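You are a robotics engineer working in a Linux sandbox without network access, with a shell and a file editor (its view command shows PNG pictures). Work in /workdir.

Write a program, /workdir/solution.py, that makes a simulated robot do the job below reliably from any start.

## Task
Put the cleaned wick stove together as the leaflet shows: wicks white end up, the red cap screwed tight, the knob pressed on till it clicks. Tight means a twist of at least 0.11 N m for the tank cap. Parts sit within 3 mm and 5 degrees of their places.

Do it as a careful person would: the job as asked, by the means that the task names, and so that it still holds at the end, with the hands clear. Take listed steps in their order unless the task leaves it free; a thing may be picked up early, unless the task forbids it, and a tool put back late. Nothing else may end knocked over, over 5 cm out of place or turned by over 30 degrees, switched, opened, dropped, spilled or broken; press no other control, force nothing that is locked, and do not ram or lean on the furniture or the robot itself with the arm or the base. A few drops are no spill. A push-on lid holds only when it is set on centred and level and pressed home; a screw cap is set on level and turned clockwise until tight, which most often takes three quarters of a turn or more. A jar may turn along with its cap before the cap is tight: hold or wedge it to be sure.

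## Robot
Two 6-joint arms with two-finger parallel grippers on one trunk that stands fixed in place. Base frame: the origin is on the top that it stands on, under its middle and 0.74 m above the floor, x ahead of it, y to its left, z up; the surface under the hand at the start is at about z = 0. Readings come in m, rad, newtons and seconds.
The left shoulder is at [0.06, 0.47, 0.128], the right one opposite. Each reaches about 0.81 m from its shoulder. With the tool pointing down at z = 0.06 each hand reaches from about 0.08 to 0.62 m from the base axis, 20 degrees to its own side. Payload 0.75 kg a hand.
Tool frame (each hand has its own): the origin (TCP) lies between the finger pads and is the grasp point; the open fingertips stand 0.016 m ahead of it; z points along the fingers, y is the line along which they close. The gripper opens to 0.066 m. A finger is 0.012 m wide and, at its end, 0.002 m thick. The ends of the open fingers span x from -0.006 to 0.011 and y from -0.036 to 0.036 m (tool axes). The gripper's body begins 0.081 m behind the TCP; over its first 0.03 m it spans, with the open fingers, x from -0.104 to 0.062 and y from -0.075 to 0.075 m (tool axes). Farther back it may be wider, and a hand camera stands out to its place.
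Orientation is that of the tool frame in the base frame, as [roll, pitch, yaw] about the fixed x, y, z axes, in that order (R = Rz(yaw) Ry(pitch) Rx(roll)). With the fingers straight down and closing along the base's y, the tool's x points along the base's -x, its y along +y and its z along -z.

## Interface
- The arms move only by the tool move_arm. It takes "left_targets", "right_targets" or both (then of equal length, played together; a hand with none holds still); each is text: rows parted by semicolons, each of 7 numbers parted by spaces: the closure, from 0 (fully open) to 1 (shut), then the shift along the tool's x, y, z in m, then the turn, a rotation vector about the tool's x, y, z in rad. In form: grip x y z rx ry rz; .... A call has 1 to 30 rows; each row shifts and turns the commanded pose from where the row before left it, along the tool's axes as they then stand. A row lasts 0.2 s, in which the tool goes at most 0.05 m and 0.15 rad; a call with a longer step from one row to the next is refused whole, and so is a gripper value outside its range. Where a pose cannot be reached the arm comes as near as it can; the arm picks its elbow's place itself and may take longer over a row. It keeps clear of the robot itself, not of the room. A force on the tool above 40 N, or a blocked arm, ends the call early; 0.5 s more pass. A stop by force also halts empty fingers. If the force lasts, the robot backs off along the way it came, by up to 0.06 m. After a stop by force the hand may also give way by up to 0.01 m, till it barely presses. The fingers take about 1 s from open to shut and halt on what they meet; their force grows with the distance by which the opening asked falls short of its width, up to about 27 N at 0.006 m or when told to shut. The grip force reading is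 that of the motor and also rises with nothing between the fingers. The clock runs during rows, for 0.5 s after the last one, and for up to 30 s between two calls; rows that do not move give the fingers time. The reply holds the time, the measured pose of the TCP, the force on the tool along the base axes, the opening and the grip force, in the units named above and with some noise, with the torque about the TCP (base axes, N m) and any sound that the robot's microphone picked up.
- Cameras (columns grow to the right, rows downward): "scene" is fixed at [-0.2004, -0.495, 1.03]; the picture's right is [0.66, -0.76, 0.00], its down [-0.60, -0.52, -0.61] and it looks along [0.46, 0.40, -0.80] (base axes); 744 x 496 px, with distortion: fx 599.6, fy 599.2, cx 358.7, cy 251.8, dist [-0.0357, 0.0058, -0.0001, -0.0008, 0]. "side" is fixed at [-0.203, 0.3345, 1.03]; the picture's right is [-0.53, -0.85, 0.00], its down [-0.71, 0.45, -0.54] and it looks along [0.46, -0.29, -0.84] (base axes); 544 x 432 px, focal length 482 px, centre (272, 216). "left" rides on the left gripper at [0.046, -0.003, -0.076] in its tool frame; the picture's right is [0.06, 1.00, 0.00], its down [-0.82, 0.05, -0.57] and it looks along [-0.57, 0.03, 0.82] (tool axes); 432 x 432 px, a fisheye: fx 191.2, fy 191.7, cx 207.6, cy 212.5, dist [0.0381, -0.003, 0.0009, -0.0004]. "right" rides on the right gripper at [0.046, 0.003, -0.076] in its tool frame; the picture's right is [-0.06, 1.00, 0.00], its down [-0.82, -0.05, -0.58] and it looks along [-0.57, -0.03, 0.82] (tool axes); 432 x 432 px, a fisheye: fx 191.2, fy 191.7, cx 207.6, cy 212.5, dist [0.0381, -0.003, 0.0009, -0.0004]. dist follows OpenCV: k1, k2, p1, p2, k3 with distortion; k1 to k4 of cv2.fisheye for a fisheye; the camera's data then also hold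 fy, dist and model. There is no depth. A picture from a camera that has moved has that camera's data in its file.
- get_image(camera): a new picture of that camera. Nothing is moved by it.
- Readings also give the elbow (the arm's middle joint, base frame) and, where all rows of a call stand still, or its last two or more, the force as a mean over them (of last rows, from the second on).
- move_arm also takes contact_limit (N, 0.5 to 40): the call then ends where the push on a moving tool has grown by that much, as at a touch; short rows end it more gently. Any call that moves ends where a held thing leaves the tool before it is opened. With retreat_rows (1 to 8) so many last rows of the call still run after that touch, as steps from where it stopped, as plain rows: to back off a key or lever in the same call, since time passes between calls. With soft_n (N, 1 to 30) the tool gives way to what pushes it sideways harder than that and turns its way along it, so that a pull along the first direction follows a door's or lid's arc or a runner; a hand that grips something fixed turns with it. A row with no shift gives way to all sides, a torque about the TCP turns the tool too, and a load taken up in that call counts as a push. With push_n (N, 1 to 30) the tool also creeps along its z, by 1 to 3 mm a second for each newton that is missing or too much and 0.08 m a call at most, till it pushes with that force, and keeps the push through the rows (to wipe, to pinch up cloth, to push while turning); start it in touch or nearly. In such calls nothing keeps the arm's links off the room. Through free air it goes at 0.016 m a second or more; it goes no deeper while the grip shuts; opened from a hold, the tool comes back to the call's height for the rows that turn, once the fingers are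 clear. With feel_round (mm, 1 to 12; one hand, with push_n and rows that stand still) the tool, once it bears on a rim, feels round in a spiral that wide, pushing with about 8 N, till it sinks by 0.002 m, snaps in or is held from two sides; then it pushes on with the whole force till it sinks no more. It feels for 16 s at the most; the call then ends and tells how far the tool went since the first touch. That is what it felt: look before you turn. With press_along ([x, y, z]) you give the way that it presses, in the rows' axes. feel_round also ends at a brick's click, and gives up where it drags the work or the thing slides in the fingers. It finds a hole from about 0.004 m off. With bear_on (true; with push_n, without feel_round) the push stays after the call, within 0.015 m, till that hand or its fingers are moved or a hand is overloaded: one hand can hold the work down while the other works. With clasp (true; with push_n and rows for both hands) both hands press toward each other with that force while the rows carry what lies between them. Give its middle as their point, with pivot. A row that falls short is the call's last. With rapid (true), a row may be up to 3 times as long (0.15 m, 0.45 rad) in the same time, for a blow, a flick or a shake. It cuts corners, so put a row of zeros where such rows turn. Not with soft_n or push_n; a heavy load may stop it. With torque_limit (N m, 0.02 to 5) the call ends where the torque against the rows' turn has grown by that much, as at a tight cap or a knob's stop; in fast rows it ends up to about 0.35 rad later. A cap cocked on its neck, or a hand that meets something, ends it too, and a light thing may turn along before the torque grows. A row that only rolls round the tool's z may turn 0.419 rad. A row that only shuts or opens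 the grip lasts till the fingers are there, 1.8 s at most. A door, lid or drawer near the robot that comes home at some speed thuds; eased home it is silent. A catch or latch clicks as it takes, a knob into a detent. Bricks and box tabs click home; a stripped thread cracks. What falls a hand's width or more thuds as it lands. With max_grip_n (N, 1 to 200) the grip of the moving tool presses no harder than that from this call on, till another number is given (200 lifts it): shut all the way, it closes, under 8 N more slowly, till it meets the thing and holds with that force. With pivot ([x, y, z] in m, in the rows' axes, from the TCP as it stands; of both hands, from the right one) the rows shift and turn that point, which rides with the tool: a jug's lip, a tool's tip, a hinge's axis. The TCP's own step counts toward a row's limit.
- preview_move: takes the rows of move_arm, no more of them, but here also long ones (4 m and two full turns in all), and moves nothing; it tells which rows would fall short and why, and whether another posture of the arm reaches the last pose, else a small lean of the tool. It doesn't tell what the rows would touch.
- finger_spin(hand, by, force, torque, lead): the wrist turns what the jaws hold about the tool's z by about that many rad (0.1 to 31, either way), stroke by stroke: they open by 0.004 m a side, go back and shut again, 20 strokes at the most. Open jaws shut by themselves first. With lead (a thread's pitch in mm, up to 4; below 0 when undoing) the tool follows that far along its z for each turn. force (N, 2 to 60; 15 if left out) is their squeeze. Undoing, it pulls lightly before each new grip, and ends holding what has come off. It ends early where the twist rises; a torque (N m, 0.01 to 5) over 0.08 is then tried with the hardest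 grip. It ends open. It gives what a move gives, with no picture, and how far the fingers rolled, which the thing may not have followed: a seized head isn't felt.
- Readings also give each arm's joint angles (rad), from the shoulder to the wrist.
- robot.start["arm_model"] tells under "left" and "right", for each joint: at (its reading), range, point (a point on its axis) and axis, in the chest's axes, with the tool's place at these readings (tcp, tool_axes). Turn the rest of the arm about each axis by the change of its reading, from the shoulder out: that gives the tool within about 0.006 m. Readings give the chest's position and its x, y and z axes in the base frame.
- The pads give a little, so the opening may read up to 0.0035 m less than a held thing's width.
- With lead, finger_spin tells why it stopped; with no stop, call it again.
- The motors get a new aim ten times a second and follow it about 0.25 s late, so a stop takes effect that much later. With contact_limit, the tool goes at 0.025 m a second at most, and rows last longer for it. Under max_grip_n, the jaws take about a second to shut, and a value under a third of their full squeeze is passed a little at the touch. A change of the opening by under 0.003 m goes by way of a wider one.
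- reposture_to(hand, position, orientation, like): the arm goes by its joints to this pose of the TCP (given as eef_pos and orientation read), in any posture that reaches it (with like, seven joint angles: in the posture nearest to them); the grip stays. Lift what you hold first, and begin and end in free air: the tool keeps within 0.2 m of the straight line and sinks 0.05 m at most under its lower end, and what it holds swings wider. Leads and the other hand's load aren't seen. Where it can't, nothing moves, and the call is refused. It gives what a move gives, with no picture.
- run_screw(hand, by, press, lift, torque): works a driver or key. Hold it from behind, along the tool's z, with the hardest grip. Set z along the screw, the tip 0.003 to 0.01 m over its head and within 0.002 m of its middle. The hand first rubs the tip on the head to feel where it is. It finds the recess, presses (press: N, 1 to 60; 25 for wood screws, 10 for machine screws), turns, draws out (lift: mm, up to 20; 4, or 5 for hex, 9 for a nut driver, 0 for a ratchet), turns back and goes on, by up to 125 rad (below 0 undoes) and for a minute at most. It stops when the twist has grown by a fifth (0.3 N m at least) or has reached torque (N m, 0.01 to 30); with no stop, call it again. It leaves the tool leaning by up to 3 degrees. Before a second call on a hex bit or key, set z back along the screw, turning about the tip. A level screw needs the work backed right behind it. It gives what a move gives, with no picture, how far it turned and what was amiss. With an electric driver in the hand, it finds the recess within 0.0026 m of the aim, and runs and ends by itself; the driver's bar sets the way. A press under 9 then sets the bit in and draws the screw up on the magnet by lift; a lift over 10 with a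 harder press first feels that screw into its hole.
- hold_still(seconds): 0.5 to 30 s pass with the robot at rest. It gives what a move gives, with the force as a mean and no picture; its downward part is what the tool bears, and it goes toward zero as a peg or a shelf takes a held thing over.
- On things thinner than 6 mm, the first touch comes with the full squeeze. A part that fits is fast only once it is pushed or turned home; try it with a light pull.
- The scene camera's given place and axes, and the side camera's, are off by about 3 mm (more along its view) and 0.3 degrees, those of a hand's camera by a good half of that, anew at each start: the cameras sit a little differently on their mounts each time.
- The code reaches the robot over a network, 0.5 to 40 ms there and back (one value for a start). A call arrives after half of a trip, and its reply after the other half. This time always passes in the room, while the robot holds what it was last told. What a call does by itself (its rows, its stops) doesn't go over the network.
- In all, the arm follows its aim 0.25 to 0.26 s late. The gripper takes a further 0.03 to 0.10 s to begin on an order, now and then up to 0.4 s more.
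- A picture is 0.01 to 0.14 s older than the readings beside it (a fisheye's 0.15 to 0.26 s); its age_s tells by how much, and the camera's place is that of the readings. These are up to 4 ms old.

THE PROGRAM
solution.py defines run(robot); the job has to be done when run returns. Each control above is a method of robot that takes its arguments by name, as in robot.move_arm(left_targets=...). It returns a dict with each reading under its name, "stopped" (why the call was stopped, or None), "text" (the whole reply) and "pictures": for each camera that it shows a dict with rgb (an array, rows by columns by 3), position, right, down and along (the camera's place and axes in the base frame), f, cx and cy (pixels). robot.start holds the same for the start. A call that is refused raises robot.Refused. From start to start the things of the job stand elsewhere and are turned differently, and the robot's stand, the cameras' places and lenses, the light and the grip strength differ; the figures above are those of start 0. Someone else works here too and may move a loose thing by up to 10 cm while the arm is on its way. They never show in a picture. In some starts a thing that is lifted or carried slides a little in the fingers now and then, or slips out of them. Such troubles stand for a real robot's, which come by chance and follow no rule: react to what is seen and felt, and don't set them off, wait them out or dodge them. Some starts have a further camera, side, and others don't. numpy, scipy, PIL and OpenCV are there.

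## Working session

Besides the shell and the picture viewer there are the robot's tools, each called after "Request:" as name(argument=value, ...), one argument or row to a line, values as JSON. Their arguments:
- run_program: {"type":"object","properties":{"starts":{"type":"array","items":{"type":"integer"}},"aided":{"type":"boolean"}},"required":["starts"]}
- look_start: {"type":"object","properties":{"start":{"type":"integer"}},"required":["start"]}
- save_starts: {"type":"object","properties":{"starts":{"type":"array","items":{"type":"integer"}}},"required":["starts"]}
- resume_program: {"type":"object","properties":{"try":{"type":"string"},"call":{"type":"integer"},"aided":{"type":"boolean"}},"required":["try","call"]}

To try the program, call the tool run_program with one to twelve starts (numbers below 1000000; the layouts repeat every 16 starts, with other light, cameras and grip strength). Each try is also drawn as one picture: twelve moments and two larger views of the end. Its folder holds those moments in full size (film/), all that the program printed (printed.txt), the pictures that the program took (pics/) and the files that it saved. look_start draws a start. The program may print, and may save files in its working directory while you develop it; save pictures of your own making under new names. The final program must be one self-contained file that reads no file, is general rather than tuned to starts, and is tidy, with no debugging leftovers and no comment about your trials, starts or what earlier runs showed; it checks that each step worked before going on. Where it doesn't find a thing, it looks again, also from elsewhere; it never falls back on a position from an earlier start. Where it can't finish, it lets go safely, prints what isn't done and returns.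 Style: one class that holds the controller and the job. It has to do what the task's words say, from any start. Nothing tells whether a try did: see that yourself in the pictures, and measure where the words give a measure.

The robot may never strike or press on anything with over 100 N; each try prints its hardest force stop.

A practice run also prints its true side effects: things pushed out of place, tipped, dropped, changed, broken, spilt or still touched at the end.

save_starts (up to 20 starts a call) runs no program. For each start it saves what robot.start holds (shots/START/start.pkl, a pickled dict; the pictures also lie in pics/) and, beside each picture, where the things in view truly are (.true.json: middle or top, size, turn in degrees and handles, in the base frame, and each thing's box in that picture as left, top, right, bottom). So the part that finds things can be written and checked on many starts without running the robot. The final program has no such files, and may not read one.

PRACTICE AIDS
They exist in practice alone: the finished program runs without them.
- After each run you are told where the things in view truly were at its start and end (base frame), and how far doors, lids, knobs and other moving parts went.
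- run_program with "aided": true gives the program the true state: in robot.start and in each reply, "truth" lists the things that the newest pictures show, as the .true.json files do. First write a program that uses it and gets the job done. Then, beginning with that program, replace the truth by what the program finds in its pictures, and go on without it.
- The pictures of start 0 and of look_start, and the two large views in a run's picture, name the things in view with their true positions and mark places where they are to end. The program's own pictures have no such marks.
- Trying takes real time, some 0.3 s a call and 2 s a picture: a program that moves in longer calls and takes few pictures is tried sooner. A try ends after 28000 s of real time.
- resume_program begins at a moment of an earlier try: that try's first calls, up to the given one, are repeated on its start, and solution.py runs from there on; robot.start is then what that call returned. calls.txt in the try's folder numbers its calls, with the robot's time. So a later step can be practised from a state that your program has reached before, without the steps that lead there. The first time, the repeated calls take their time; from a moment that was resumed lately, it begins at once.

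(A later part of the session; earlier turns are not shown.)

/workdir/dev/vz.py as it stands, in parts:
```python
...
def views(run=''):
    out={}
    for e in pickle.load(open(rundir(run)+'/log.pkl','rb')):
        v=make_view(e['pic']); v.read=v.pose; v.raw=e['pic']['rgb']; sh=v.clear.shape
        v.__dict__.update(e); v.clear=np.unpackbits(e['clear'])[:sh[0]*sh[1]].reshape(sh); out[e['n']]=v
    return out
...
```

```bash
cd /workdir && cat src/m_class.py
```

```text
SEEN = 0.45
TIGHT = 0.28
MOVED, LEANING = spread(4 * MM, 0, 0, 2 * DEG), spread(3 * MM, 6 * MM, 6 * DEG, 0)
PLAY, ASKEW = spread(0.8 * MM, 0.6 * MM, 0.4 * DEG, 1 * DEG), spread(2 * MM, 4 * MM, 3 * DEG, 2 * DEG)
SLIDE = np.diag(np.square([3 * MM, 1 * MM, 4 * MM, 4 * DEG, 10 * DEG, 4 * DEG]))


def holds(arm, part):
    return max(0.8 * part.width - 1.5 * MM, 1 * MM) < arm.width < part.width + 4 * MM


class Mishap(Exception):
    """A step did not go as it should."""


class StoveAssembler:
    """Keeps one joint estimate of the arms' errors and the things' poses, and does the job by it."""

    def __init__(self, robot):
        self.robot = robot
        self.state, self.covariance = np.zeros(0), np.zeros((0, 0))
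        self.things, self.unseen, self.clicked, self.tried = [], TANK_HEIGHT, False, []
        self.tank = self.new_node(None, np.eye(4), MOVED, name="tank", **TANK)
        self.arms = [SimpleNamespace(name=name, shoulder=shoulder, joints=None, closure=0.0, held=None,
                                     trail=np.zeros((2, 6))) for name, shoulder in SHOULDERS.items()]
        self.left, self.right = self.arms
        self.fixtures = FIXTURES
        for arm in self.arms:
            arm.errors = self.allot(np.diag(np.r_[JOINT_DOUBT, FLEX_DOUBT] ** 2))
            arm.slack = self.allot(SLACK)
            arm.camera = self.new_node(arm, np.eye(4), spread(2 * MM, 2 * MM, 0.2 * DEG, 0.2 * DEG), name=arm.name)
            arm.fingers = self.new_node(arm, np.eye(4), spread(0, 0, 0, 0), name="fingers", size=0.1)
        self.take_readings(robot.start)
        for arm in self.arms:
            arm.command = chain(arm.shoulder, arm.joints).tool

    # ------------------------------------------------------------ the estimate

    def allot(self, covariance):
        cells = slice(len(self.state), len(self.state) + len(covariance))
        self.state = np.pad(self.state, (0, len(covariance)))
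        self.covariance = np.pad(self.covariance, (0, len(covariance)))
        self.covariance[cells, cells] = covariance
        return cells

    def new_node(self, parent, frame, doubt, **fields):
        node = SimpleNamespace(cells=self.allot(doubt), **fields)
        self.attach(node, parent, frame, doubt)
        return node

    def attach(self, node, parent, frame, doubt, pivot=None):
        """Starts a node's estimate anew: `frame` in its parent (an arm, a node or None for the table),
        uncertain by `doubt` about the pose `pivot`."""
        node.parent, node.pivot = parent, frame if pivot is None else pivot
        node.frame = inverse(node.pivot) @ frame
        self.state[node.cells] = self.covariance[node.cells] = self.covariance[:, node.cells] = 0
        self.covariance[node.cells, node.cells] = doubt

    def posture(self, arm, joints):
        return chain(arm.shoulder, joints, arm.held.mass if arm.held else 0.0)

    def locate(self, node):
        """The true pose of a tool or node, and its slopes by the state."""
        slopes = np.zeros((6, len(self.state)))
        if node is None:
            return np.eye(4), slopes
        if hasattr(node, "shoulder"):
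            torque = self.posture(node, node.joints).torque
            offset, flex = self.state[node.errors].reshape(2, 6)
            links = chain(node.shoulder, node.joints + offset + flex * torque)
            slopes[:, node.errors], slopes[:, node.slack] = np.c_[links.slopes, links.slopes * torque], np.eye(6)
            return nudged(links.tool, self.state[node.slack]), slopes
        parent, slopes = self.locate(node.parent)
        pivot = parent @ node.pivot
        frame = pivot @ pose(*self.state[node.cells].reshape(2, 3)) @ node.frame
        slopes = lever(frame[:3, 3] - parent[:3, 3]) @ slopes
        slopes[:, node.cells] = lever(frame[:3, 3] - pivot[:3, 3]) @ np.kron(np.eye(2), pivot[:3, :3])
        return frame, slopes

    def where(self, node):
        return self.locate(node)[0]

    def sighting(self, view, thing):
        """A thing's expected pose in a view, its slopes by the state, and its covariance."""
        view.pose, camera_slopes = self.locate(view.camera)
        frame, slopes = self.locate(thing)
        ray = frame[:3, 3] - view.pose[:3, 3]
        slopes = slopes - lever(ray) @ camera_slopes
        blur = 0.15 * length(ray) / view.focal[0]
        doubt = slopes @ self.covariance @ slopes.T + spread(blur, blur, 2 * blur / thing.size, 2 * blur / thing.size)
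        doubt[:3, :3] += np.outer(ray, ray) * (2 * blur / thing.size) ** 2
        return frame, slopes, doubt

    def scenery(self, thing=None):
        return [(other.shape, self.where(other)) for other in self.things if other is not thing]

    def measure(self, views, thing, start=None):
        """Fits a thing to views, within the doubt that the first of them leaves of its expected pose."""
        guess, _, doubt = [self.sighting(view, thing) for view in views][0]
        return fit_shape(views, thing.shape, guess, doubt, self.scenery(thing), start)

    def believe(self, view, thing, fit):
        """Takes a fit into the estimate, by an iterated Kalman update."""
        seen, before = inverse(view.pose) @ fit.pose, self.state
        for _ in range(3):
            frame, slopes, doubt = self.sighting(view, thing)
            gain = np.linalg.solve(doubt, slopes @ self.covariance).T
            self.state = before + gain @ (twist_between(frame, view.pose @ seen) + slopes @ (self.state - before))
        shrunk = self.covariance - gain @ (doubt - np.linalg.inv(np.linalg.inv(doubt) + fit.information)) @ gain.T
        self.covariance = (shrunk + shrunk.T) / 2
        view.pose = self.where(view.camera)

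    def observe(self, view, thing, support=SEEN, start=None):
        """Takes a thing into the estimate if a view shows it well enough, and tells whether it does."""
        fit = self.measure([view], thing, start)
        if fit is None or fit.support < support:
            return False
        self.believe(view, thing, fit)
        return True

    def unsettle(self, thing, doubt):
        self.covariance[thing.cells, thing.cells] += doubt

    def track(self, views, thing, slip):
        """Observes a thing that may have moved by the covariance `slip`. Gives how well the views support it."""
        near = self.measure(views, thing)
        if near is None:
            return 0
        self.unsettle(thing, slip)
        fit = self.measure(views, thing)
        if fit is None or fit.support < max(near.support + 0.045, SEEN):
            self.unsettle(thing, -slip)
            fit = near
        for view in views:
            self.observe(view, thing, 0.85 * SEEN, fit.pose)
        return fit.support

    def look(self, arm):
        """A picture from the hand at rest; the fingers tell how the camera sits, and are then masked."""
        self.take_readings(self.robot.hold_still(seconds=0.5))
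        view = make_view(self.robot.get_image(camera=arm.name)["pictures"][arm.name])
        view.camera = arm.camera
        arm.camera.pivot = inverse(chain(arm.shoulder, arm.joints).tool) @ view.pose
        if not arm.held and arm.width > 30 * MM:
            arm.fingers.shape = finger_edges(arm.width)
            self.observe(view, arm.fingers, 0.55)
        view.pose = self.where(arm.camera)
        for hand in self.arms:
            for points in finger_blocks(hand.width) + [HAND_BODY] * (hand is not arm):
                blot(view, carry(self.where(hand), points))
        view.clear[int(view.centre[1] + 0.78 * view.focal[1]):] = 0
        view.shows_tank = any(thing is self.tank for thing in self.things) and self.observe(view, self.tank)
        return view

    # ------------------------------------------------------------ motion

    def take_readings(self, reply):
        for arm in self.arms:
            turn = Rotation.from_euler("xyz", reply[f"{arm.name}_orientation"]).as_matrix()
            joints = joints_for(arm.shoulder, pose(reply[f"{arm.name}_eef_pos"], turn))
            if arm.joints is not None:
                self.loosen(arm, np.exp(-length(joints - arm.joints) / 0.8))
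            arm.joints, arm.width = joints, reply[f"{arm.name}_gripper_width"]
            arm.force, arm.torque = (np.array(reply[f"{arm.name}_wrist_{kind}"]) for kind in ("force", "torque"))
        for line in reply["text"].splitlines():
            if line.startswith("heard"):
                self.clicked = "pop" not in line and (self.clicked or "snap" in line or "click" in line)
        return reply

    def loosen(self, arm, kept):
        """Forgets all but the share `kept` of what is known of an arm's slack."""
        self.state[arm.slack] *= kept
        self.covariance[arm.slack] *= kept
        self.covariance[:, arm.slack] *= kept
        self.covariance[arm.slack, arm.slack] += (1 - kept ** 2) * SLACK

    def readings_for(self, arm, tool):
        """What the joints read when the tool truly has this pose."""
        joints = joints_for(arm.shoulder, nudged(tool, -self.state[arm.slack]))
        offset, flex = self.state[arm.errors].reshape(2, 6)
        return joints - offset - flex * self.posture(arm, joints - offset).torque

    def command_for(self, arm, joints, way):
        """The pose to command so that the joints, each moving its `way` (-1 to 1), come to these readings."""
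        torque = self.posture(arm, joints).torque
        lead = way * (FRICTION + LOAD_FRICTION * abs(torque) + arm.trail[1]) + arm.trail[0] - SAG * torque
        return chain(arm.shoulder, joints + lead).tool

    def send(self, arm, commands, **options):
        """Plays commanded poses as rows, and gives the last reply."""
        rows = []
        for command in commands:
            twist = twist_between(arm.command, command)
            count = int(max(length(twist[:3]) / 0.049, length(twist[3:]) / 0.149)) + 1
            for _ in range(count):
                rows.append(" ".join(f"{v:.6f}" for v in (arm.closure, *(twist.reshape(2, 3) @ arm.command[:3, :3]).ravel() / count)))
                arm.command = nudged(arm.command, twist / count)
        for first in range(0, len(rows), 30):
            try:
                reply = self.robot.move_arm(**{f"{arm.name}_targets": "; ".join(rows[first:first + 30])}, **options)
            except self.robot.Refused as refusal:
                raise Mishap(f"a move of the {arm.name} hand was refused") from refusal
            self.take_readings(reply)
            if reply["stopped"] or "out of reach" in reply["text"]:
                arm.command = chain(arm.shoulder, arm.joints).tool
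                self.step_joints(arm, arm.joints)
                break
        if arm.held and not holds(arm, arm.held):
            raise Mishap(f"the {arm.held.name} slipped out of the fingers")
        return reply

    def move(self, arm, *waypoints, stride=0.035, **options):
        """Leads the tool through true poses."""
        commands, before = [], arm.joints
        for start, end in zip([self.where(arm), *waypoints], waypoints):
            for tool in straight(start, end, stride):
                joints = self.readings_for(arm, tool)
                commands.append(self.command_for(arm, joints, np.clip((joints - before) / 1e-3, -1, 1)))
                before = joints
        return self.send(arm, commands, **options)

    def step_joints(self, arm, joints):
        """A small, exact move of the joints. Gives what it shows of their friction; None if it failed."""
        way = np.sign(joints - arm.joints) * (abs(joints - arm.joints) > 0.4e-3)
        command = self.command_for(arm, joints, way)
        try:
            reply = self.take_readings(self.robot.reposture_to(
                hand=arm.name, position=command[:3, 3].tolist(),
                orientation=Rotation.from_matrix(command[:3, :3]).as_euler("xyz").tolist(),
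                like=np.insert(arm.joints * (1 if arm is self.right else (-1, 1, 1, -1, 1, -1)), 2, 0).tolist()))
        except self.robot.Refused:
            return None
        arm.command = chain(arm.shoulder, arm.joints).tool if reply["stopped"] else command
        return None if reply["stopped"] else np.array([abs(way), way]) * np.clip(joints - arm.joints, -0.01, 0.01)

    def shifted_joints(self, arm, point, shift):
        """The readings that shift a point of the tool while the wrist's joints stay."""
        slopes = lever(self.where(arm)[:3, :3] @ point) @ chain(arm.shoulder, arm.joints).slopes
        return arm.joints + np.r_[np.linalg.solve(slopes[:3, :3], shift), 0, 0, 0]

    def settle(self, arm, goal, tolerance=0.5 * MM, point=PINCH):
        """Works off what friction left of a move in free air, till a point of the tool is at its place."""
        for attempt in range(9):
            tool = self.where(arm)
            miss = carry(goal, point) - carry(tool, point)
            aligned = length(twist_between(tool, goal)[3:] * (0.5, 0.5, 1)) < 0.4 * DEG * tolerance / (0.5 * MM)
            if aligned and length(miss * (1, 1, 0.4)) < tolerance * (1 + attempt / 10):
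                return
            if length(miss) > 20 * MM:
                break
            joints = self.shifted_joints(arm, point, miss) if aligned else self.readings_for(arm, goal)
            lesson = self.step_joints(arm, joints)
            if lesson is None:
                break
            arm.trail = np.clip(arm.trail + 0.3 * lesson, -0.006, 0.006)
        if length(carry(goal, point) - carry(self.where(arm), point)) > 4 * MM:
            raise Mishap(f"the {arm.name} hand does not get to its place")

    def set_jaws(self, arm, width, **options):
        arm.closure = closure_for(width)
        return self.send(arm, [arm.command], **options)
```

```bash
cd /workdir && cat src/n_plan.py src/o_survey.py
```

```text
    # ------------------------------------------------------------ planning

    def obstacles(self, arm, *ignored, other_hand=True):
        bodies = [self.fixtures, [(0.3, 0, 0, self.unseen, 1, 0)]] + [standing(thing.shape, self.where(thing)) for thing in self.things
                               if thing is not arm.held and not any(thing is one for one in ignored)]
        if other_hand:
            tool = self.where(self.other(arm))
            bodies += [[(x, y, z - half, z + half, radius, 0)] for back, half, radius in
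                       ((0.02, 0.04, 0.055), (0.1, 0.06, 0.09), (0.2, 0.05, 0.05))
                       for x, y, z in [carry(tool, -back * UP)]]
        return np.vstack(bodies)

    def other(self, arm):
        return self.left if arm is self.right else self.right

    def hull(self, width, cargo=None, room=4 * MM):
        """Points on the hand and what it carries, and the room that each of them should have."""
        points = np.vstack([HAND_BODY, *finger_blocks(width)])
        if cargo is None:
            return points, np.interp(points[:, 2], (-0.08, 0.016), (0.018, room))
        return np.vstack([points, cargo]), np.full(len(points) + len(cargo), 0.022)

    def strain(self, arm, tool, hull, bodies):
        """How ill a pose suits the arm: 0 with room all round, about 1 at a touch or out of reach."""
        joints = self.readings_for(arm, tool)
        slack = min((joints - JOINT_RANGE[:, 0]).min(), (JOINT_RANGE[:, 1] - joints).min())
        crook = arm.shoulder + spin(2, joints[0]) @ spin(1, joints[1]) @ (UPPER_ARM * UP) - (0, 0.03, 0)
        return (crowding(np.vstack([carry(tool, hull[0]), crook]), np.r_[hull[1], 0.03], bodies)
                + np.clip(0.3 - slack / 0.15, 0, 3) ** 2)

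    def lifted(self, arm, tool, height):
        """The pose raised towards a height, as far as the arm reaches."""
        for rise in np.arange(height - tool[2, 3], 0, -0.005):
            if joints_for(arm.shoulder, raised(tool, rise))[2] > 0.45 and leeway(arm.shoulder, raised(tool, rise)) > -0.06:
                return raised(tool, rise)
        return tool

    def route(self, arm, goal):
        """The best way found to a pose, over or round what stands between, and its worst strain."""
        start, bodies, cargo = self.where(arm), self.obstacles(arm), np.zeros((0, 3))
        if arm.held:
            cargo = carry(inverse(start) @ self.where(arm.held), skin(arm.held.shape))
        hull = self.hull(max(arm.width, (1 - arm.closure) * OPENING), cargo)
        given = [(end, self.strain(arm, end, hull, bodies)) for end in (start, goal)]
        random, best, least = np.random.default_rng(0), None, np.inf
        for attempt in range(150):
            if attempt > 5 and least < 0.15 + 0.008 * attempt:
                break
            height = max(start[2, 3], goal[2, 3]) + 0.04 * (attempt % 6 - 1)
            ends = [self.lifted(arm, end, height if attempt else 0) for end in (start, goal)]
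            postures = [joints_for(arm.shoulder, end) for end in ends]
            if attempt > 5:
                share = random.uniform(0.1, 0.9)
                via = share * postures[0] + (1 - share) * postures[1] + random.normal(0, 1, 6) @ DETOURS
                postures.insert(1, np.clip(via, *JOINT_RANGE.T))
            poses = (straight(start, ends[0], 0.025) * (ends[0] is not start) + swept(arm.shoulder, *postures)
                     + straight(ends[1], goal, 0.025) * (ends[1] is not goal))
            cost, worst = 0.004 * len(poses), 0
            for tool in poses:
                excuse = max(strain * (length(tool[:3, 3] - end[:3, 3]) < 0.06) for end, strain in given)
                strain = self.strain(arm, tool, hull, bodies)
                strain -= 0.9 * min(strain, excuse)
                cost, worst = cost + strain, max(worst, strain)
                if cost > least:
                    break
            else:
                best, least = (poses, worst), cost
        return best

    def travel(self, arm, goal):
        for _ in range(2):
            poses, strain = self.route(arm, goal)
            if strain > 1.2:
                break
            if not self.move(arm, *poses, stride=0.045)["stopped"]:
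                return
        raise Mishap(f"the way of the {arm.name} hand is barred")

    def viewpoint(self, arm, target, distances, yaws, tilts, ahead, shunned=()):
        """The best of some poses that show the hand's camera a target beside the fingertips; earlier ones
        are preferred. Gives it with its strain."""
        hull, bodies = self.hull(OPENING, np.zeros((0, 3))), np.vstack([self.obstacles(arm, other_hand=False), *shunned])
        aims = (0.046, 0, -0.076) + np.outer(distances, spin(1, -ahead) @ UP)
        tools = [pose(target, pointing(yaw, tilt)) @ pose(-aim) for aim in aims for yaw in yaws for tilt in tilts]
        strains = [self.strain(arm, tool, hull, bodies) + 0.005 * k for k, tool in enumerate(tools)]
        return tools[np.argmin(strains)], min(strains)

    def plan(self, part, seat):
        """Chooses the arm, its hold on a part, and the part's turn at its seat, with most room at both ends."""
        start, end = self.where(part), self.where(self.tank) @ seat
        count = 6 if part.turns and part.offset else 24
        yaws, best = np.arange(count) * 2 * np.pi / count, SimpleNamespace(cost=np.inf)
        matching = np.subtract.outer(range(count), range(count)) % (count // (part.turns or count)) == 0
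        wide, narrow = self.hull(min(part.width + 16 * MM, OPENING), room=9 * MM), self.hull(part.width + 8 * MM)
        for arm in self.arms:
            bodies = self.obstacles(arm, part, other_hand=False)
            crossing = 0.2 * (start[1, 3] * np.sign(arm.shoulder[1]) < -0.1)

            def cost(tool, hull, rise):
                if min(leeway(arm.shoulder, raised(tool, up)) for up in (0, rise)) < -0.05:
                    return np.inf
                roll, reach = joints_for(arm.shoulder, tool)[5], length((tool[:3, 3] - arm.shoulder)[:2])
                return (self.strain(arm, tool, hull, bodies) + self.strain(arm, raised(tool, rise), hull, bodies)
                        + 0.03 * roll ** 2 + 0.4 * (1 + tool[2, 2]) + 0.3 * reach
                        + sum(0.3 * np.exp(-3 * length(twist_between(tool, old))) for old in self.tried))

            for tilt in part.tilts:
                for offset in {part.offset, -part.offset}:
                    holds = [upright(0, 0, 0, yaw) @ pose((0, offset, part.grip), pointing(0, tilt)) @ pose(-PINCH)
                             for yaw in yaws]
                    taking = [cost(start @ hold, wide, part.height - part.grip + 0.03) for hold in holds]
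                    if min(taking) >= best.cost:
                        continue
                    placing = [cost(raised(end @ hold, part.short), narrow, part.entry - part.short + 0.02)
                               for hold in holds]
                    costs = np.where(matching, np.add.outer(taking, placing), np.inf) + crossing
                    i, j = np.unravel_index(costs.argmin(), costs.shape)
                    if costs[i, j] < best.cost:
                        best = SimpleNamespace(cost=costs[i, j], arm=arm, hold=holds[i], tilt=tilt,
                                               seat=seat @ upright(0, 0, 0, yaws[j] - yaws[i]))
        if best.cost == np.inf:
            raise Mishap(f"the {part.name} is out of reach")
        return best

    # ------------------------------------------------------------ finding the things

    def park(self, arm):
        heading = 0.4 * bearing(arm.shoulder, (0.4, 0))
        goal = pose((*(arm.shoulder[:2] + polar(0.27, heading)), 0.27), pointing(heading, 0.2))
        if length(twist_between(self.where(arm), goal)) > 0.05:
            self.travel(arm, goal)

    def view_of(self, arm, target, turn=0.0, distance=0.32, tilts=(-8, 5, 20, 35), ahead=0.0):
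        """A hand's picture of a target, taken from the side `turn` or as near to that as there is room."""
        yaws = bearing(arm.shoulder, target) + turn + DEG * np.array([0, 25, -25, 50, -50])
        goal, strain = self.viewpoint(arm, target, (distance, distance + 0.06), yaws, DEG * np.array(tilts), ahead)
        if strain < 0.5:
            with suppress(Mishap):
                self.travel(arm, goal)
        return self.look(arm)

    def fixed_views(self):
        names = [name for name in self.robot.start["pictures"] if name not in SHOULDERS]
        return [make_view(self.robot.get_image(camera=name)["pictures"][name]) for name in names]

    def find_tank(self, arm):
        """Searches a hand's pictures for the tank, wherever it was thought to be."""
        tank, doubt = self.tank, spread(8 * MM, 8 * MM, 2 * DEG, 4 * DEG)
        self.forget(tank)
        self.park(self.other(arm))
        for x, y, turn in ((0.33, 0, 0), (0.33, 0, 0.7), (0.3, -0.2, -0.5), (0.3, 0.2, 0.5), (0.2, 0, -0.7)):
            view = self.view_of(arm, (x, y, 0.08), turn, 0.33, (12, 25, 32, 40), 12 * DEG)
            for spot, _ in likely_spots([view], tank, 3):
                frame, support = confirm([view], tank, best_turn([view], tank, upright(*spot, 0), doubt), doubt)
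                if support > SEEN:
                    if length(twist_between(self.where(tank), frame) * (1, 1, 0, 0, 0, 0.25)) > 0.045:
                        self.attach(tank, None, upright(*frame[:2, 3], 0, yaw_of(frame)), 100 * MOVED)
                    if self.observe(view, tank, start=frame):
                        self.things.append(tank)
                        return
        raise Mishap("the tank was not found")

    def calibrate(self, arm):
        """Learns an arm's errors from views of the tank in several postures. Gives the views."""
        self.find_tank(arm)
        self.unseen, views = LOOSE_HEIGHT, []
        for turn in DEG * np.array([50, -50, 25, -25, 0]):
            view = self.view_of(arm, carry(self.where(self.tank), 0.08 * UP), turn, 0.3, (12, 25, 32, 40), 12 * DEG)
            views += [view] * view.shows_tank
            if len(views) == 2:
                return views
        raise Mishap(f"the {arm.name} camera does not make out the tank")

    def sweep_table(self, arm, turn=0.0):
        self.park(self.other(arm))
        return [self.view_of(arm, (x, y * np.sign(arm.shoulder[1]), 0), turn)
                for x, y in ((0.12, 0.13), (0.2, 0.3), (0.33, 0.22), (0.38, 0.42), (0.25, 0.42))]

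    def loose(self, name):
        return [thing for thing in self.things if thing.name == name and thing.parent is None]

    def missing(self, name):
        return len(PARTS[name]["seats"]) - sum(thing.name == name for thing in self.things)

    def forget(self, thing):
        self.things = [other for other in self.things if other is not thing]

    def find_parts(self, views, name, leaning=False):
        """Adds the parts of this name that the views show on the table and that are not yet known."""
        part, wanted, found = SimpleNamespace(**PARTS[name]), self.missing(name), []
        doubt = spread(3 * MM, 1 * MM, 0, 4 * DEG * bool(part.turns)) + leaning * LEANING
        taken = [(row[:2], row[4]) for row in FIXTURES if row[3] > 0.05]
        taken += [(self.where(thing)[:2, 3], thing.size / 2) for thing in self.things if thing.name != "stand"]
        for spot, votes in likely_spots(views, part, wanted + 4, FLOOR + leaning * TRAY[2] / 2) if wanted else ():
            if sum(merit > votes + 0.75 for merit, _ in found) >= wanted:
                break
            if all(length(spot - at) > 0.8 * (radius + part.size / 2) for at, radius in taken):
                guess = best_turn(views, part, upright(*spot, FLOOR + leaning * TRAY[2] / 2), doubt, self.scenery())
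                frame, support = confirm(views, part, guess, doubt, self.scenery())
                if support > SEEN and (support + votes > 0.8 or leaning and support > 0.52):
                    found.append((support + votes, frame))
        for _, frame in sorted(found, key=lambda one: -one[0])[:wanted]:
            self.things.append(self.new_node(None, frame, 2 * doubt, name=name, **PARTS[name]))

    def survey(self):
        """Calibrates both arms and finds the parts, the trays and the rack."""
        self.calibrate(self.right)
        views = self.calibrate(self.left) + self.sweep_table(self.left) + self.sweep_table(self.right)
        rims = tray_rims(views, self.where(self.tank))
        for turn in (1.1, -1.1, None):
            for name in sorted(PARTS, key=lambda name: -PARTS[name]["size"]):
                self.find_parts(views, name)
            if turn is None or not any(map(self.missing, PARTS)):
                break
            views = self.fixed_views() + [view for arm in self.arms for view in self.sweep_table(arm, turn)]
        self.fixtures = np.vstack([FIXTURES, rims, rack_under([self.where(wick) for wick in self.loose("wick")])])
        self.unseen = 0

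    def search(self, arm, name, spot):
        """Looks for a lost part: first round the spot where it was, then all over the table."""
        self.unseen, wanted = LOOSE_HEIGHT, self.missing(name)
        self.park(self.other(arm))
        views = [self.view_of(arm, (*spot[:2], 0), turn) for turn in (0, 1, -1)]
        for turn in (0.3, -1.1, None):
            self.find_parts(views, name)
            if self.missing(name) == wanted and PARTS[name]["size"] > 0.05:
                self.find_parts(views, name, leaning=True)
            if turn is None or self.missing(name) < wanted:
                break
            views = self.sweep_table(arm, turn) + self.sweep_table(self.other(arm), turn)
        self.unseen = 0
```

```bash
cd /workdir && cat src/p_job.py; cat dev/hooks.py; cat dev/build.py dev/full.py
```

```text
    # ------------------------------------------------------------ handling parts

    def stand_by(self, arm, part, spot, sides=(25, 32, 18, 10, 0)):
        """Puts a hand where it sees a part's seat from the side and leaves the other one room at `spot`."""
        target = carry(self.where(self.tank), np.mean(part.seats, 0)[:3, 3] + part.entry * UP)
        yaws = bearing(arm.shoulder, target) + np.sign(arm.shoulder[1]) * DEG * np.array(sides)
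        goal, strain = self.viewpoint(arm, target, (0.3, 0.34, 0.38), yaws, DEG * np.array([50, 40, 58]), 12 * DEG,
                                      shunned=[(*spot[:2], 0, 1, 0.115, 0)])
        if strain > 0.5:
            self.park(arm)
        elif length(twist_between(self.where(arm), goal)) > 0.03:
            self.travel(arm, goal)

    def inspect(self, part, slip, *arms):
        return self.track([self.look(arm) for arm in arms], part, slip)

    def misfit(self, part, seat):
        return twist_between(self.where(self.tank) @ seat, self.where(part))

    def tool_for(self, arm, seat, height):
        """The pose of the tool that brings what it holds to a height over a seat."""
        return raised(self.where(self.tank) @ seat, height) @ inverse(self.where(arm.held)) @ self.where(arm)

    def rise(self, arm, height):
        self.move(arm, self.lifted(arm, self.where(arm), self.where(arm)[2, 3] + height), stride=0.014)

    def take(self, part, plan):
        """Comes down on a part under sight, grips it and lifts it a little."""
        arm, clear = plan.arm, part.height - part.grip + 8 * MM

        def grasp(height):
            return raised(self.where(part) @ plan.hold, height)

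        def sight():
            before = grasp(0)
            if self.inspect(part, MOVED, arm) < 0.9 * SEEN:
                raise Mishap(f"the {part.name} is not where it was")
            return length((grasp(0) - before)[:3, 3])

        self.stand_by(self.other(arm), part, grasp(0)[:3, 3])
        arm.closure = closure_for(part.width + 16 * MM)
        self.travel(arm, grasp(clear + 18 * MM))
        if sight() > 4 * MM:
            self.move(arm, grasp(clear + 8 * MM))
            sight()
        self.move(arm, grasp(clear))
        self.settle(arm, grasp(clear), 1.5 * MM)
        self.move(arm, grasp(0), stride=0.012)
        sight()
        self.settle(arm, grasp(0), 0.8 * MM)
        self.set_jaws(arm, 0, max_grip_n=part.squeeze)
        if not holds(arm, part):
            self.set_jaws(arm, part.width + 14 * MM)
            raise Mishap(f"the fingers missed the {part.name}")
        tool, origin, arm.held = self.where(arm), self.where(part), part
        self.attach(part, arm, inverse(tool) @ origin, SLIDE / 9, pose(PINCH))
        # A wide part may reach under the shoulder's plate: it is drawn out before it is lifted.
        outward = (origin[:3, 3] - arm.shoulder) * (1, 1, 0)
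        drawn = pose(unit(outward) * max(SHOULDER_PLATE + part.size / 2 - length(outward), 0))
        part.origin = inverse(self.where(self.tank)) @ drawn @ origin
        self.move(arm, raised(tool, 7 * MM), drawn @ raised(tool, 9 * MM), drawn @ raised(tool, 0.04), stride=0.012)
        self.inspect(part, SLIDE, arm)

    def sink(self, arm, seat, entry, clear, *watchers):
        """Lowers the held part into a seat that it enters at the height `entry` over it."""
        part = arm.held

        def goal(height):
            return self.tool_for(arm, seat @ upright(*aside, 0), height)

        def foot():
            return (inverse(self.where(arm)) @ self.where(part))[:3, 3]

        def above():
            return self.misfit(part, seat)[2]

        for aside in [(0, 0), (0, 0), *around(1.2 * MM, 4)]:
            self.unsettle(part, SLIDE / 25)
            self.inspect(part, SLIDE, arm)
            self.move(arm, goal(min(above(), clear + 15 * MM)), goal(entry + 10 * MM), stride=0.012)
            self.settle(arm, goal(entry + 8 * MM), 0.8 * MM, foot())
            self.inspect(part, SLIDE, arm, *watchers)
            with suppress(Mishap):
                self.settle(arm, goal(entry + 2.5 * MM), point=foot())
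                for depth in (0.5 * MM, 4 * MM):
                    shift = carry(goal(entry - depth), foot()) - self.where(part)[:3, 3]
                    self.step_joints(arm, self.shifted_joints(arm, foot(), shift))
                for height in sorted({max(part.short - 2 * MM, entry - 10 * MM), part.short - 2 * MM}, reverse=True):
                    self.move(arm, goal(height), stride=0.006)
                    if above() > height + 7 * MM:
                        break
                self.inspect(part, SLIDE, arm)
                if part.short + 2 * MM < above() < entry - 4 * MM:
                    self.move(arm, goal(part.short - 6 * MM), stride=0.006)
                if above() < part.short + 2.5 * MM:
                    return
            self.rise(arm, entry + 15 * MM - above())
        raise Mishap(f"the {part.name} does not go in")

    def insert(self, arm, seat):
        part, helper = arm.held, self.other(arm)
        self.travel(arm, self.tool_for(arm, seat, part.clear + 25 * MM))
        self.stand_by(helper, part, self.where(arm)[:3, 3])
        self.sink(arm, seat, part.entry, part.clear, helper)

    def press_home(self, arm, seat):
        """Presses the held knob down, a little harder each time, till it is heard to click."""
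        for depth in (5, 9, 14, 20):
            self.move(arm, self.tool_for(arm, seat, -depth * MM))
            if self.clicked:
                self.move(arm, self.where(arm))
                return
        raise Mishap("the knob did not click")

    def let_go(self, arm):
        part, arm.held = arm.held, None
        self.attach(part, None, self.where(part), ASKEW)
        self.set_jaws(arm, part.width + 12 * MM)
        self.rise(arm, part.height - part.grip + 20 * MM)
        self.unsettle(self.tank, MOVED / 200)

    def put_back(self, arm):
        """Sets the held part down where it was taken, or failing that on whatever is just below."""
        part = arm.held
        entry = max(part.shape.sunk, part.short + 4 * MM)
        try:
            self.travel(arm, raised(self.where(self.tank) @ part.origin @ part.hold, entry + 30 * MM))
            self.sink(arm, part.origin, entry, entry)
        except Mishap:
            with suppress(Mishap):
                self.move(arm, raised(self.where(arm), FLOOR - self.where(part)[2, 3]), contact_limit=20)
        self.let_go(arm)

    def seated(self, arm, part, seat):
        """Tells whether a part is seen to sit in its seat, from other sides if in doubt. If not, it is loose again."""
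        for side in (None, 0, 40):
            if side is not None:
                self.park(self.other(arm))
                self.view_of(arm, carry(self.where(self.tank) @ seat, part.height * UP), side * DEG, 0.22, (12, 25, 35))
                self.stand_by(self.other(arm), part, self.where(arm)[:3, 3], (side, 20))
            self.attach(part, self.tank, seat, PLAY, raised(seat, part.height))
            support = self.inspect(part, ASKEW, arm, self.other(arm))
            misfit = lever(part.height * UP) @ self.misfit(part, seat)
            in_place = length(misfit[:2]) < 2.6 * MM and misfit[2] < 2.3 * MM and length(misfit[3:5]) < 5 * DEG
            if support > SEEN and in_place and (self.clicked or part.name != "knob"):
                self.attach(part, self.tank, seat, PLAY)
                return True
        self.attach(part, None, self.where(part), ASKEW / 4)
        if support < SEEN:
            self.forget(part)
        return False

    def fetch_and_fit(self, part, seat):
        """One try at a part. Tells whether it is then seated; a part that got away is searched for."""
        plan, self.clicked = self.plan(part, seat), False
        arm, part.hold, wanted = plan.arm, plan.hold, self.missing(part.name)
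        self.tried.append(self.where(part) @ plan.hold)
        try:
            self.take(part, plan)
            self.insert(arm, plan.seat)
            if part.name == "knob":
                self.press_home(arm, plan.seat)
            self.let_go(arm)
        except Mishap as mishap:
            print(f"Trying again: {mishap}.")
            if arm.held and holds(arm, part):
                self.put_back(arm)
            else:
                self.attach(part, None, self.where(part), ASKEW)
                arm.held = None
                self.rise(arm, 0.06)
            arm.closure = 0.0
        if length(self.misfit(part, seat)[:2]) > 0.05 or self.where(part)[2, 3] < 0.04:
            self.forget(part)
        elif self.seated(arm, part, plan.seat):
            return True
        if self.missing(part.name) > wanted:
            self.search(arm, part.name, self.where(part)[:3, 3])
        return False

    def mount(self, name, seat):
        """Takes a part to a seat, and goes on till it is seen to sit there. Gives the part."""
        self.tried = []
        for _ in range(8):
            if not self.loose(name):
                raise Mishap(f"no {name} was found")
            part = min(self.loose(name), key=lambda one: length(self.misfit(one, seat)[:3]))
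            if self.fetch_and_fit(part, seat):
                return part
        raise Mishap(f"the {name} could not be seated")

    def tighten(self, cap):
        """Screws the cap down stroke by stroke, within the widest room that the posts leave."""
        def hold(yaw, height=0.0):
            return pose(self.where(cap)[:3, 3] + (cap.grip + height) * UP, pointing(yaw, tilt)) @ pose(-PINCH)

        def stroke(start, end):
            """Grips the cap and turns it. Tells whether it stopped at the torque TIGHT."""
            self.move(arm, *map(hold, np.linspace(heading(), start, 5)[1:]))
            self.settle(arm, hold(start), 0.8 * MM)
            self.set_jaws(arm, 0, max_grip_n=cap.squeeze)
            if not holds(arm, cap):
                raise Mishap("the fingers missed the cap")
            reply = self.move(arm, *[hold(yaw, -2 * MM) for yaw in np.linspace(start, end, 17)[1:]], torque_limit=0.1)
            stuck = False
            for yaw in np.arange(heading() - 4 * DEG, end - 4 * DEG, -4 * DEG) if reply["stopped"] else ():
                self.move(arm, hold(yaw, -2 * MM))
                stuck = arm.torque[2] > TIGHT
                if stuck:
                    self.move(arm, self.where(arm))
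                    break
            self.set_jaws(arm, cap.width + 12 * MM)
            self.unsettle(cap, spread(0.2 * MM, 1 * MM, 0.2 * DEG, 0))
            self.unsettle(self.tank, MOVED / 200)
            return stuck

        def heading():
            return first + wrapped(yaw_of(self.where(arm)) + np.pi - first)

        choices, hull, yaws = [], self.hull(cap.width + 12 * MM), DEG * np.arange(0, 360, 10)
        for arm in self.arms:
            bodies = self.obstacles(arm, cap, other_hand=False)
            for tilt in (-9 * DEG, 9 * DEG):
                strains = [self.strain(arm, hold(yaw), hull, bodies) for yaw in yaws]
                choices += [(np.roll(strains, 8 - k)[:9].sum(), arm, tilt, yaw) for k, yaw in enumerate(yaws)]
        _, arm, tilt, first = min(choices, key=lambda choice: choice[0])
        self.stand_by(self.other(arm), cap, self.where(cap)[:3, 3])
        arm.closure = closure_for(cap.width + 12 * MM)
        self.travel(arm, hold(first - 30 * DEG, 35 * MM))
        self.inspect(cap, ASKEW, arm, self.other(arm))
        self.move(arm, hold(first, 15 * MM))
        for count in range(1, 40):
            stuck = stroke(first, first - yaws[8])
            if stuck or count % 4 == 0:
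                self.inspect(cap, ASKEW, arm, self.other(arm))
            if stuck and self.misfit(cap, cap.seats[0])[2] < -3.5 * MM:
                self.rise(arm, 35 * MM)
                return
            if stuck:
                # A cap that binds while it is still high sits cocked: it is turned back and started anew.
                stroke(first - yaws[8], first)
        raise Mishap("the cap did not go tight")

    # ------------------------------------------------------------ the job

    def clear_hands(self):
        for arm in sorted(self.arms, key=lambda arm: arm.held is None):
            with suppress(Mishap):
                if arm.held:
                    self.put_back(arm)
                self.park(arm)

    def run(self):
        left_to_do = list(PARTS)
        try:
            self.survey()
            for name, part in PARTS.items():
                tank = self.where(self.tank)
                for seat in sorted(part["seats"], key=lambda one: -length((tank @ one)[:3, 3] - self.left.shoulder)):
                    mounted = self.mount(name, seat)
                if name == "cap":
                    self.tighten(mounted)
                left_to_do.remove(name)
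            print("The stove is put together.")
        except Mishap as mishap:
            print(f"Stopped because {mishap}. Not done: {', '.join(left_to_do)}.")
        finally:
            self.clear_hands()


def run(robot):
    StoveAssembler(robot).run()
import pickle, traceback, io, builtins, time
LOG=[]; TXT=io.StringIO()
np.set_printoptions(suppress=True,linewidth=220,formatter={'float':lambda v:f'{v:.1f}'})
def say(*a): builtins.print(*a,file=TXT)
NAMES={'fuel strainer':'strainer','burner ring':'ring','stove wick':'wick','inner sleeve':'inner','middle sleeve':'middle','outer sleeve':'outer','flame spreader':'spreader','pot stand':'stand','tank cap':'cap'}
class Spy:
    def __init__(s,r): s.r=r; s.start=r.start; s.Refused=r.Refused; s.n=0; s.time=0; s.truth=r.start.get('truth'); s.pic=None
    def __getattr__(s,k):
        f=getattr(s.r,k)
        def g(**kw):
            s.n+=1
            try: r=f(**kw)
            except s.Refused as e: say(s.n,'REFUSED',k,str(e)[:200]); raise
            s.time=r.get('time',s.time); s.truth=r.get('truth',s.truth)
            if k=='get_image': s.pic=r['pictures'][kw['camera']]
            else:
                extra=[l for l in r['text'].split('\n') if l.strip() and not l.startswith(('time','left_','right_','chest','hardest','stops so','stopped')) and 'allow a turn' not in l]
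                if extra or r['stopped']: say(s.n,'  >>',k,r['stopped'],' | '.join(extra)[:400])
            return r
        return g
class Dev(StoveAssembler):
    tag=''
    def __init__(s,r):
        super().__init__(Spy(r))
        def init(m,t): Exception.__init__(m,t); say(s.robot.n,'MISHAP',t)
        Mishap.__init__=init
    def note(s,v,**k):
        v.log=dict(n=s.robot.n,pic=s.robot.pic,pose=v.pose,clear=np.packbits(v.clear),tag=s.tag,name=v.camera.name,truth=s.robot.truth,things=[(t.name,s.where(t)) for t in s.things],fits=[],**k); LOG.append(v.log)
    def look(s,arm):
        say(s.robot.n+2,'look',arm.name,s.tag,f't={s.robot.time}')
        v=super().look(arm); s.note(v,q=arm.joints,w=arm.width,tool=s.where(arm)); return v
    def measure(s,vs,t,start=None):
        v=vs[0]; g,_,D=s.sighting(v,t); f=super().measure(vs,t,start)
        if f is not None:
            d=twist_between(g,f.pose); f.chi=d@np.linalg.solve(D,d); f.d=d
            if hasattr(v,'log'): v.log['fits'].append((t.name,inverse(v.pose)@g,inverse(v.pose)@f.pose,f.support))
            if (t.name!='fingers' or f.chi>15) and (start is None or t.name=='tank'): say(f'     fit {t.name} s={f.support:.2f} n={f.count} sh={f.share:.2f} chi={f.chi:.0f}',d[:3]/MM,d[3:]/DEG)
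        return f
    def believe(s,v,t,f):
        super().believe(v,t,f)
        if hasattr(v,'log'):
            v.log.update(pose=v.pose,things=[(t.name,s.where(t)) for t in s.things])
            if v.camera.parent: v.log['tool']=s.where(v.camera.parent)
    def settle(s,arm,goal,tolerance=.5*MM,point=PINCH):
        n=s.robot.n; m0=carry(goal,point)-carry(s.where(arm),point); r=super().settle(arm,goal,tolerance,point)
        say(s.robot.n,f'   settle {s.robot.n-n} .',m0/MM,(carry(goal,point)-carry(s.where(arm),point))/MM); return r
    def plan(s,part,seat):
        s.checkpoint(); s.tag=part.name; p=super().plan(part,seat); s.p=p; say(s.robot.n,'=====',part.name,p.arm.name,f'tilt {p.tilt/DEG:.0f} cost {p.cost:.2f}',s.where(part)[:3,3]/MM); return p
    def inspect(s,part,slip,arm,*o):
        r=super().inspect(part,slip,arm,*o)
        if arm.held is part:
            d=inverse(pose(PINCH))@inverse(s.where(arm))@s.where(part)@s.p.hold@pose(PINCH); say(s.robot.n,f'   inhand {part.name} w={arm.width/MM:.1f} s={r:.2f}',d[:3,3]/MM,turn_of(d)/DEG)
        return r
    def misfit(s,part,seat):
        d=super().misfit(part,seat)
        if part.parent is not None and getattr(s,'said',0)!=s.robot.n: s.said=s.robot.n; say(s.robot.n,'   at',part.name,d[:3]/MM,d[3:]/DEG,f'F',s.p.arm.force)
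        return d
    def seated(s,arm,part,seat):
        n=s.robot.n; r=super().seated(arm,part,seat); d=s.misfit(part,seat)
        if s.robot.n>n+4: say(n+4,'NOTE doubt')
        say(s.robot.n,'SEATED' if r else 'UNSEATED',part.name,d[:3]/MM,d[3:]/DEG); return r
    def rise(s,arm,h):
        if arm.held: say(s.robot.n,'NOTE again')
        return super().rise(arm,h)
    def find_parts(s,views,name,leaning=False):
        n=len(s.things); super().find_parts(views,name,leaning)
        say(s.robot.n,'found',name,leaning,[s.where(t)[:3,3]/MM for t in s.things[n:]],'NOTE missing'*bool(s.missing(name)))
    def route(s,arm,goal):
        t=time.process_time(); r=super().route(arm,goal); say(s.robot.n,'travel',arm.name,goal[:3,3]/MM,f'{len(r[0])} poses {time.process_time()-t:.1f}s worst {r[1]:.2f}'); return r
    def survey(s):
        super().survey(); T=s.where(s.tank); say(s.robot.n,'TANK',T[:3,3]/MM,f'{yaw_of(T)/DEG:.1f}',len(s.fixtures))
    def checkpoint(s):
        pickle.dump((s.robot.n,{k:v for k,v in s.__dict__.items() if k!='robot'}),open(f'ck_{s.robot.n}.pkl','wb')); say(s.robot.n,'checkpoint')
    def truths(s):
        t=s.robot.truth
        return t['things'] if isinstance(t,dict) else t or []
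def run(robot):
    s=Dev(robot)
    if CK:
        import base64,zlib
        s.robot.n,d=pickle.loads(zlib.decompress(base64.b64decode(CK))); s.__dict__.update(d)
    try: script(s)
    except Exception: print(traceback.format_exc()[-900:])
    finally:
        for a in s.arms: say(a.name,'offsets',s.state[a.errors][:6]/DEG,'flex',s.state[a.errors][6:]*1e3,'cam',s.state[a.camera.cells]*1e3,'trail',a.trail.ravel()*1e3)
        say('cpu',time.process_time())
        pickle.dump(LOG,open('log.pkl','wb')); open('say.txt','w').write(TXT.getvalue())
import sys,glob,base64,zlib
s=''.join(open(f).read() for f in sorted(glob.glob('/workdir/src/*.py')))
if len(sys.argv)>1:
    s+='\nCK=None\n'+open('/workdir/dev/hooks.py').read()
    for f in sys.argv[1:]:
        s+='\n'+(open(f).read() if f.endswith('.py') else 'CK=%r\n'%base64.b64encode(zlib.compress(open(f,'rb').read())))
open('/workdir/solution.py','w').write(s); compile(s,'solution.py','exec')
def script(s): s.run()
```

```bash
cd /workdir && cat dev/tr.py dev/ev.py dev/fits.py dev/sl.sh dev/sv.py; python3 dev/tr.py 018_start42 tank 0 400 | head -40; ls runs | tail -15
```

```text
from vz import *
# tr.py run name a b : true pose of a thing at each look
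last=None
for n,v in views(sys.argv[1]).items():
    if int(sys.argv[3])<=n<=int(sys.argv[4]):
        T=v.truth['things'] if isinstance(v.truth,dict) else v.truth
        o=[(t['centre'],t['tilt']) for t in T if sys.argv[2] in t['name'] and (sys.argv[2]!='wick' or t['centre'][2] not in(.038,.114))]
        if o!=last: print(n,o,end='; '); last=o
print()
import sys,re,glob
# compact event list per run:  ev.py runprefix
for d in sorted(glob.glob(f'/workdir/runs/{sys.argv[1]}*'),key=lambda d:int(d.split('start')[1])):
    o=[]; last=None
    try: L=open(d+'/say.txt').read().split('\n')
    except OSError: print(d,'no log'); continue
    for l in L:
        w=l.split(); e=None
        if 'UNSEATED' in l or 'MISHAP' in l or 'NOTE' in l: e=l[:110]
        elif 'SEATED' in l: o.append(w[2][:2])
        elif 'REFUSED' in l: e=w[0]+' REF'
        elif '>>' in l and 'heard: snap' not in l and 'torque grew' not in l: e=w[0]+' '+re.sub(r'; the commanded pose.*one|approached as far as the arm can|None|move_arm','',' '.join(w[2:]))[:130]
        elif 'inhand' in l:
            v=list(map(float,re.findall(r'-?\d+\.\d+',l)))[2:]
            if (max(map(abs,v[:3]))>4 or max(map(abs,v[3:]))>6) and (not last or last[0]!=w[2] or max(abs(a-b) for a,b in zip(v,last[1]))>3): e=f'{w[0]} slid {w[2]} '+','.join(f'{x:.0f}' for x in v); last=(w[2],v)
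        elif 'worst' in l and float(w[-1])>.4: e=f'{w[0]} worst {w[-1]}'
        if e and not (o and o[-1].split()[1:3]==f'[{e}]'.split()[1:3] and 'slid' not in e and 'NOTE' not in e): o.append(f'[{e}]')
    print(d.split('/')[-1],' '.join(o)[:int(sys.argv[2]) if len(sys.argv)>2 else 900])
import sys,re,glob
# compact fit table:  fits.py run from to
f=sorted(glob.glob(f'/workdir/runs/*{sys.argv[1]}'))[-1]+'/say.txt'; a,b=map(int,sys.argv[2:4]); on=False
for l in open(f):
    m=re.match(r'(\d+) ',l)
    if m: on=a<=int(m[1])<=b
    if not on: continue
    if ' look ' in l: print('\n'+l.split()[0],l.split()[2][0],end=' ')
    elif ' fit ' in l:
        m=re.search(r'fit (\w+) s=0?(\S+) n=(\d+) sh=0?(\S+) chi=(\d+)',l); print(f'{m[1][:4]} {m[2]}/{m[3]}/x{m[5]}',end=' ')
    elif 'settle' in l: print('S'+l.split()[2]+l.split()[3][0],end=' ')
    elif 'travel' in l: print('T'+l.split()[-1],end=' ')
#!/bin/bash
# sl.sh run a b : log slice without tank fits
awk -v a=$2 -v b=$3 '/^[0-9]+ /{n=$1} n>=a && n<=b' /workdir/runs/$1/say.txt | grep -v "fit tank\|checkpoint" | sed 's/  */ /g; s/ t=[0-9.]*//' | cut -c1-100
from vz import *
# sv.py run size cols spec...   spec = n[:names][:f(ull)|p(lain)|t(fit)|x0,y0,x1,y1]
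V=views(sys.argv[1]); ims=[]
for s in sys.argv[4:]:
    a=s.split(':')+['','','']
    ims.append(show(V[int(a[0])],a[1].split(',') if a[1] else None,int(sys.argv[2]),list(map(int,a[3].split(','))) if a[3] else 'f' in a[2] or 'p' in a[2],'t' in a[2],'p' in a[2]))
sheet(ims,int(sys.argv[3]))
4 [([0.225, 0.243, 0.013], 0)]; 150 [([0.225, 0.244, 0.053], 0)]; 153 [([0.24, -0.111, 0.117], 1)]; 157 [([0.238, -0.111, 0.102], 2)]; 168 [([0.238, -0.113, 0.088], 0)]; 172 [([0.238, -0.113, 0.087], 0)]; 207 [([0.238, -0.113, 0.085], 0)]; 232 [([0.238, -0.114, 0.083], 0)]; 253 [([0.238, -0.114, 0.081], 0)]; 273 [([0.238, -0.115, 0.08], 0)]; 280 [([0.23, -0.15, 0.08], 0)]; 
016_start24
017_start14
017_start34
018_start35
018_start36
018_start37
018_start38
018_start39
018_start40
018_start41
018_start42
018_start43
018_start44
018_start45
018_start47
```

```bash
cd /workdir && python3 dev/fits.py 018_start42 250 320; echo; cd dev; ./sl.sh 018_start42 262 300; python3 - <<'E'
from vz import *
V=views('018_start42')
for n in (273,275,280,282):
    if n in V:
        T=V[n].truth; T=T['things'] if isinstance(T,dict) else T
        print(n,[(t['name'],t['centre'],t.get('turn')) for t in T if 'wick' not in t['name']])
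E
cat ../runs/018_start42/printed.txt | tail -20
```

```text
253 r tank .68/312/x1 
255 l tank .66/493/x1 cap .70/157/x1 cap .70/157/x0 S1. S0. 
273 r tank .63/328/x3 
275 l tank .65/468/x1 cap .70/164/x1 cap .70/165/x0 T0.00 T0.75 
280 r ring .71/472/x0 ring .71/472/x0 S0. 
284 r ring .56/515/x1 ring .56/515/x0 S0. 
288 r ring .62/449/x5 ring .61/455/x1 T0.00 
291 r tank .32/37/x12 ring .60/447/x0 ring .64/451/x0 S0. 
294 r tank .15/60/x1 
296 l tank .20/379/x5 ring .56/820/x1 ring .57/819/x0 S6. 
307 r tank .15/54/x4 ring .57/451/x3 ring .64/445/x0 
310 r tank .17/57/x1 ring .62/444/x0 ring .62/448/x0 S1. 
314 r tank .16/56/x1 
316 l tank .21/387/x1 ring .54/819/x1 ring .57/818/x0 S4. 
263 >> move_arm stopped in row 12 (right hand): the torque grew by the amount asked; the commanded p
273 look right cap
275 look left cap
 fit cap s=0.70 n=164 sh=0.71 chi=1 [-0.1 -0.4 -1.1] [-0.1 -0.0 0.0]
 fit cap s=0.70 n=165 sh=0.72 chi=0 [-0.1 -0.5 -1.1] [-0.5 0.2 0.0]
275 at cap [-0.1 -0.1 -7.4] [-0.7 -0.9 -75.0] F [1.2 0.4 0.2]
276 ===== ring right tilt 0 cost 0.20 [239.5 -464.3 3.5]
276 travel left [194.7 35.3 246.9] 3 poses 0.0s worst 0.00
277 travel right [243.5 -463.8 83.5] 18 poses 1.0s worst 0.75
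280 look right ring
 fit ring s=0.71 n=472 sh=0.61 chi=0 [-1.6 -0.7 0.7] [0.0 -0.0 0.2]
 fit ring s=0.71 n=472 sh=0.61 chi=0 [-1.6 -0.7 0.7] [0.0 -0.0 0.2]
281 settle 0 . [-0.6 -0.4 -0.0] [-0.6 -0.4 -0.0]
284 look right ring
 fit ring s=0.56 n=515 sh=0.58 chi=1 [-0.5 0.3 -0.0] [-0.0 0.1 0.0]
 fit ring s=0.56 n=515 sh=0.58 chi=0 [-0.5 0.3 -0.1] [0.0 0.0 0.1]
284 settle 0 . [-0.5 -0.1 0.3] [-0.5 -0.1 0.3]
288 look right ring
 fit ring s=0.62 n=449 sh=0.51 chi=5 [0.8 -0.1 -2.7] [-0.1 -0.4 0.1]
 fit ring s=0.61 n=455 sh=0.51 chi=1 [0.2 -0.2 -1.1] [1.0 1.1 0.2]
288 inhand ring w=27.0 s=0.62 [0.1 -0.1 2.2] [0.4 -0.3 0.0]
288 travel right [335.6 -70.7 184.8] 30 poses 0.1s worst 0.00
291 look right ring
 fit ring s=0.60 n=447 sh=0.51 chi=0 [-0.0 0.1 -0.1] [-0.0 0.2 0.2]
 fit ring s=0.64 n=451 sh=0.51 chi=0 [-0.4 -0.2 1.5] [-0.5 1.7 0.4]
291 inhand ring w=27.0 s=0.60 [-0.1 -0.1 2.2] [0.2 -0.2 -0.2]
291 at ring [0.1 -0.3 34.8] [-0.1 0.3 0.3] F [4.8 6.1 0.3]
292 settle 0 . [-0.4 0.1 -0.3] [-0.4 0.1 -0.3]
294 look right ring
296 look left ring
 fit ring s=0.56 n=820 sh=0.55 chi=1 [-0.0 -0.1 0.1] [-0.1 0.1 0.0]
 fit ring s=0.57 n=819 sh=0.55 chi=0 [-0.0 -0.2 0.1] [-0.3 0.2 -0.0]
296 inhand ring w=27.0 s=0.56 [-0.1 -0.2 2.2] [0.2 -0.0 -0.2]
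273 [('fuel strainer', [0.238, -0.115, 0.073], None), ('burner ring', [0.236, -0.465, 0.024], None), ('inner sleeve', [0.258, -0.293, 0.039], None), ('middle sleeve', [0.419, -0.51, 0.047], None), ('outer sleeve', [0.427, -0.354, 0.054], None), ('flame spreader', [0.109, -0.166, 0.014], None), ('pot stand', [0.413, 0.245, 0.02], None), ('tank cap', [0.238, -0.115, 0.08], None)]
275 [('fuel strainer', [0.238, -0.115, 0.073], None), ('burner ring', [0.236, -0.465, 0.024], None), ('inner sleeve', [0.258, -0.293, 0.039], None), ('middle sleeve', [0.419, -0.51, 0.047], None), ('outer sleeve', [0.427, -0.354, 0.054], None), ('flame spreader', [0.109, -0.166, 0.014], None), ('pot stand', [0.413, 0.245, 0.02], None), ('tank cap', [0.238, -0.115, 0.08], None)]
280 [('fuel strainer', [0.23, -0.15, 0.073], None), ('burner ring', [0.236, -0.465, 0.024], None), ('inner sleeve', [0.258, -0.293, 0.039], None), ('middle sleeve', [0.419, -0.51, 0.047], None), ('outer sleeve', [0.427, -0.354, 0.054], None), ('flame spreader', [0.109, -0.166, 0.014], None), ('pot stand', [0.413, 0.245, 0.02], None), ('tank cap', [0.23, -0.15, 0.08], None)]
Trying again: the ring does not go in.
Trying again: the ring does not go in.
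Trying again: the ring does not go in.
Trying again: the ring does not go in.
Trying again: the ring does not go in.
Trying again: the ring does not go in.
Trying again: the ring does not go in.
Trying again: the ring does not go in.
Stopped because the ring could not be seated. Not done: ring, wick, inner, spreader, middle, outer, stand.
```

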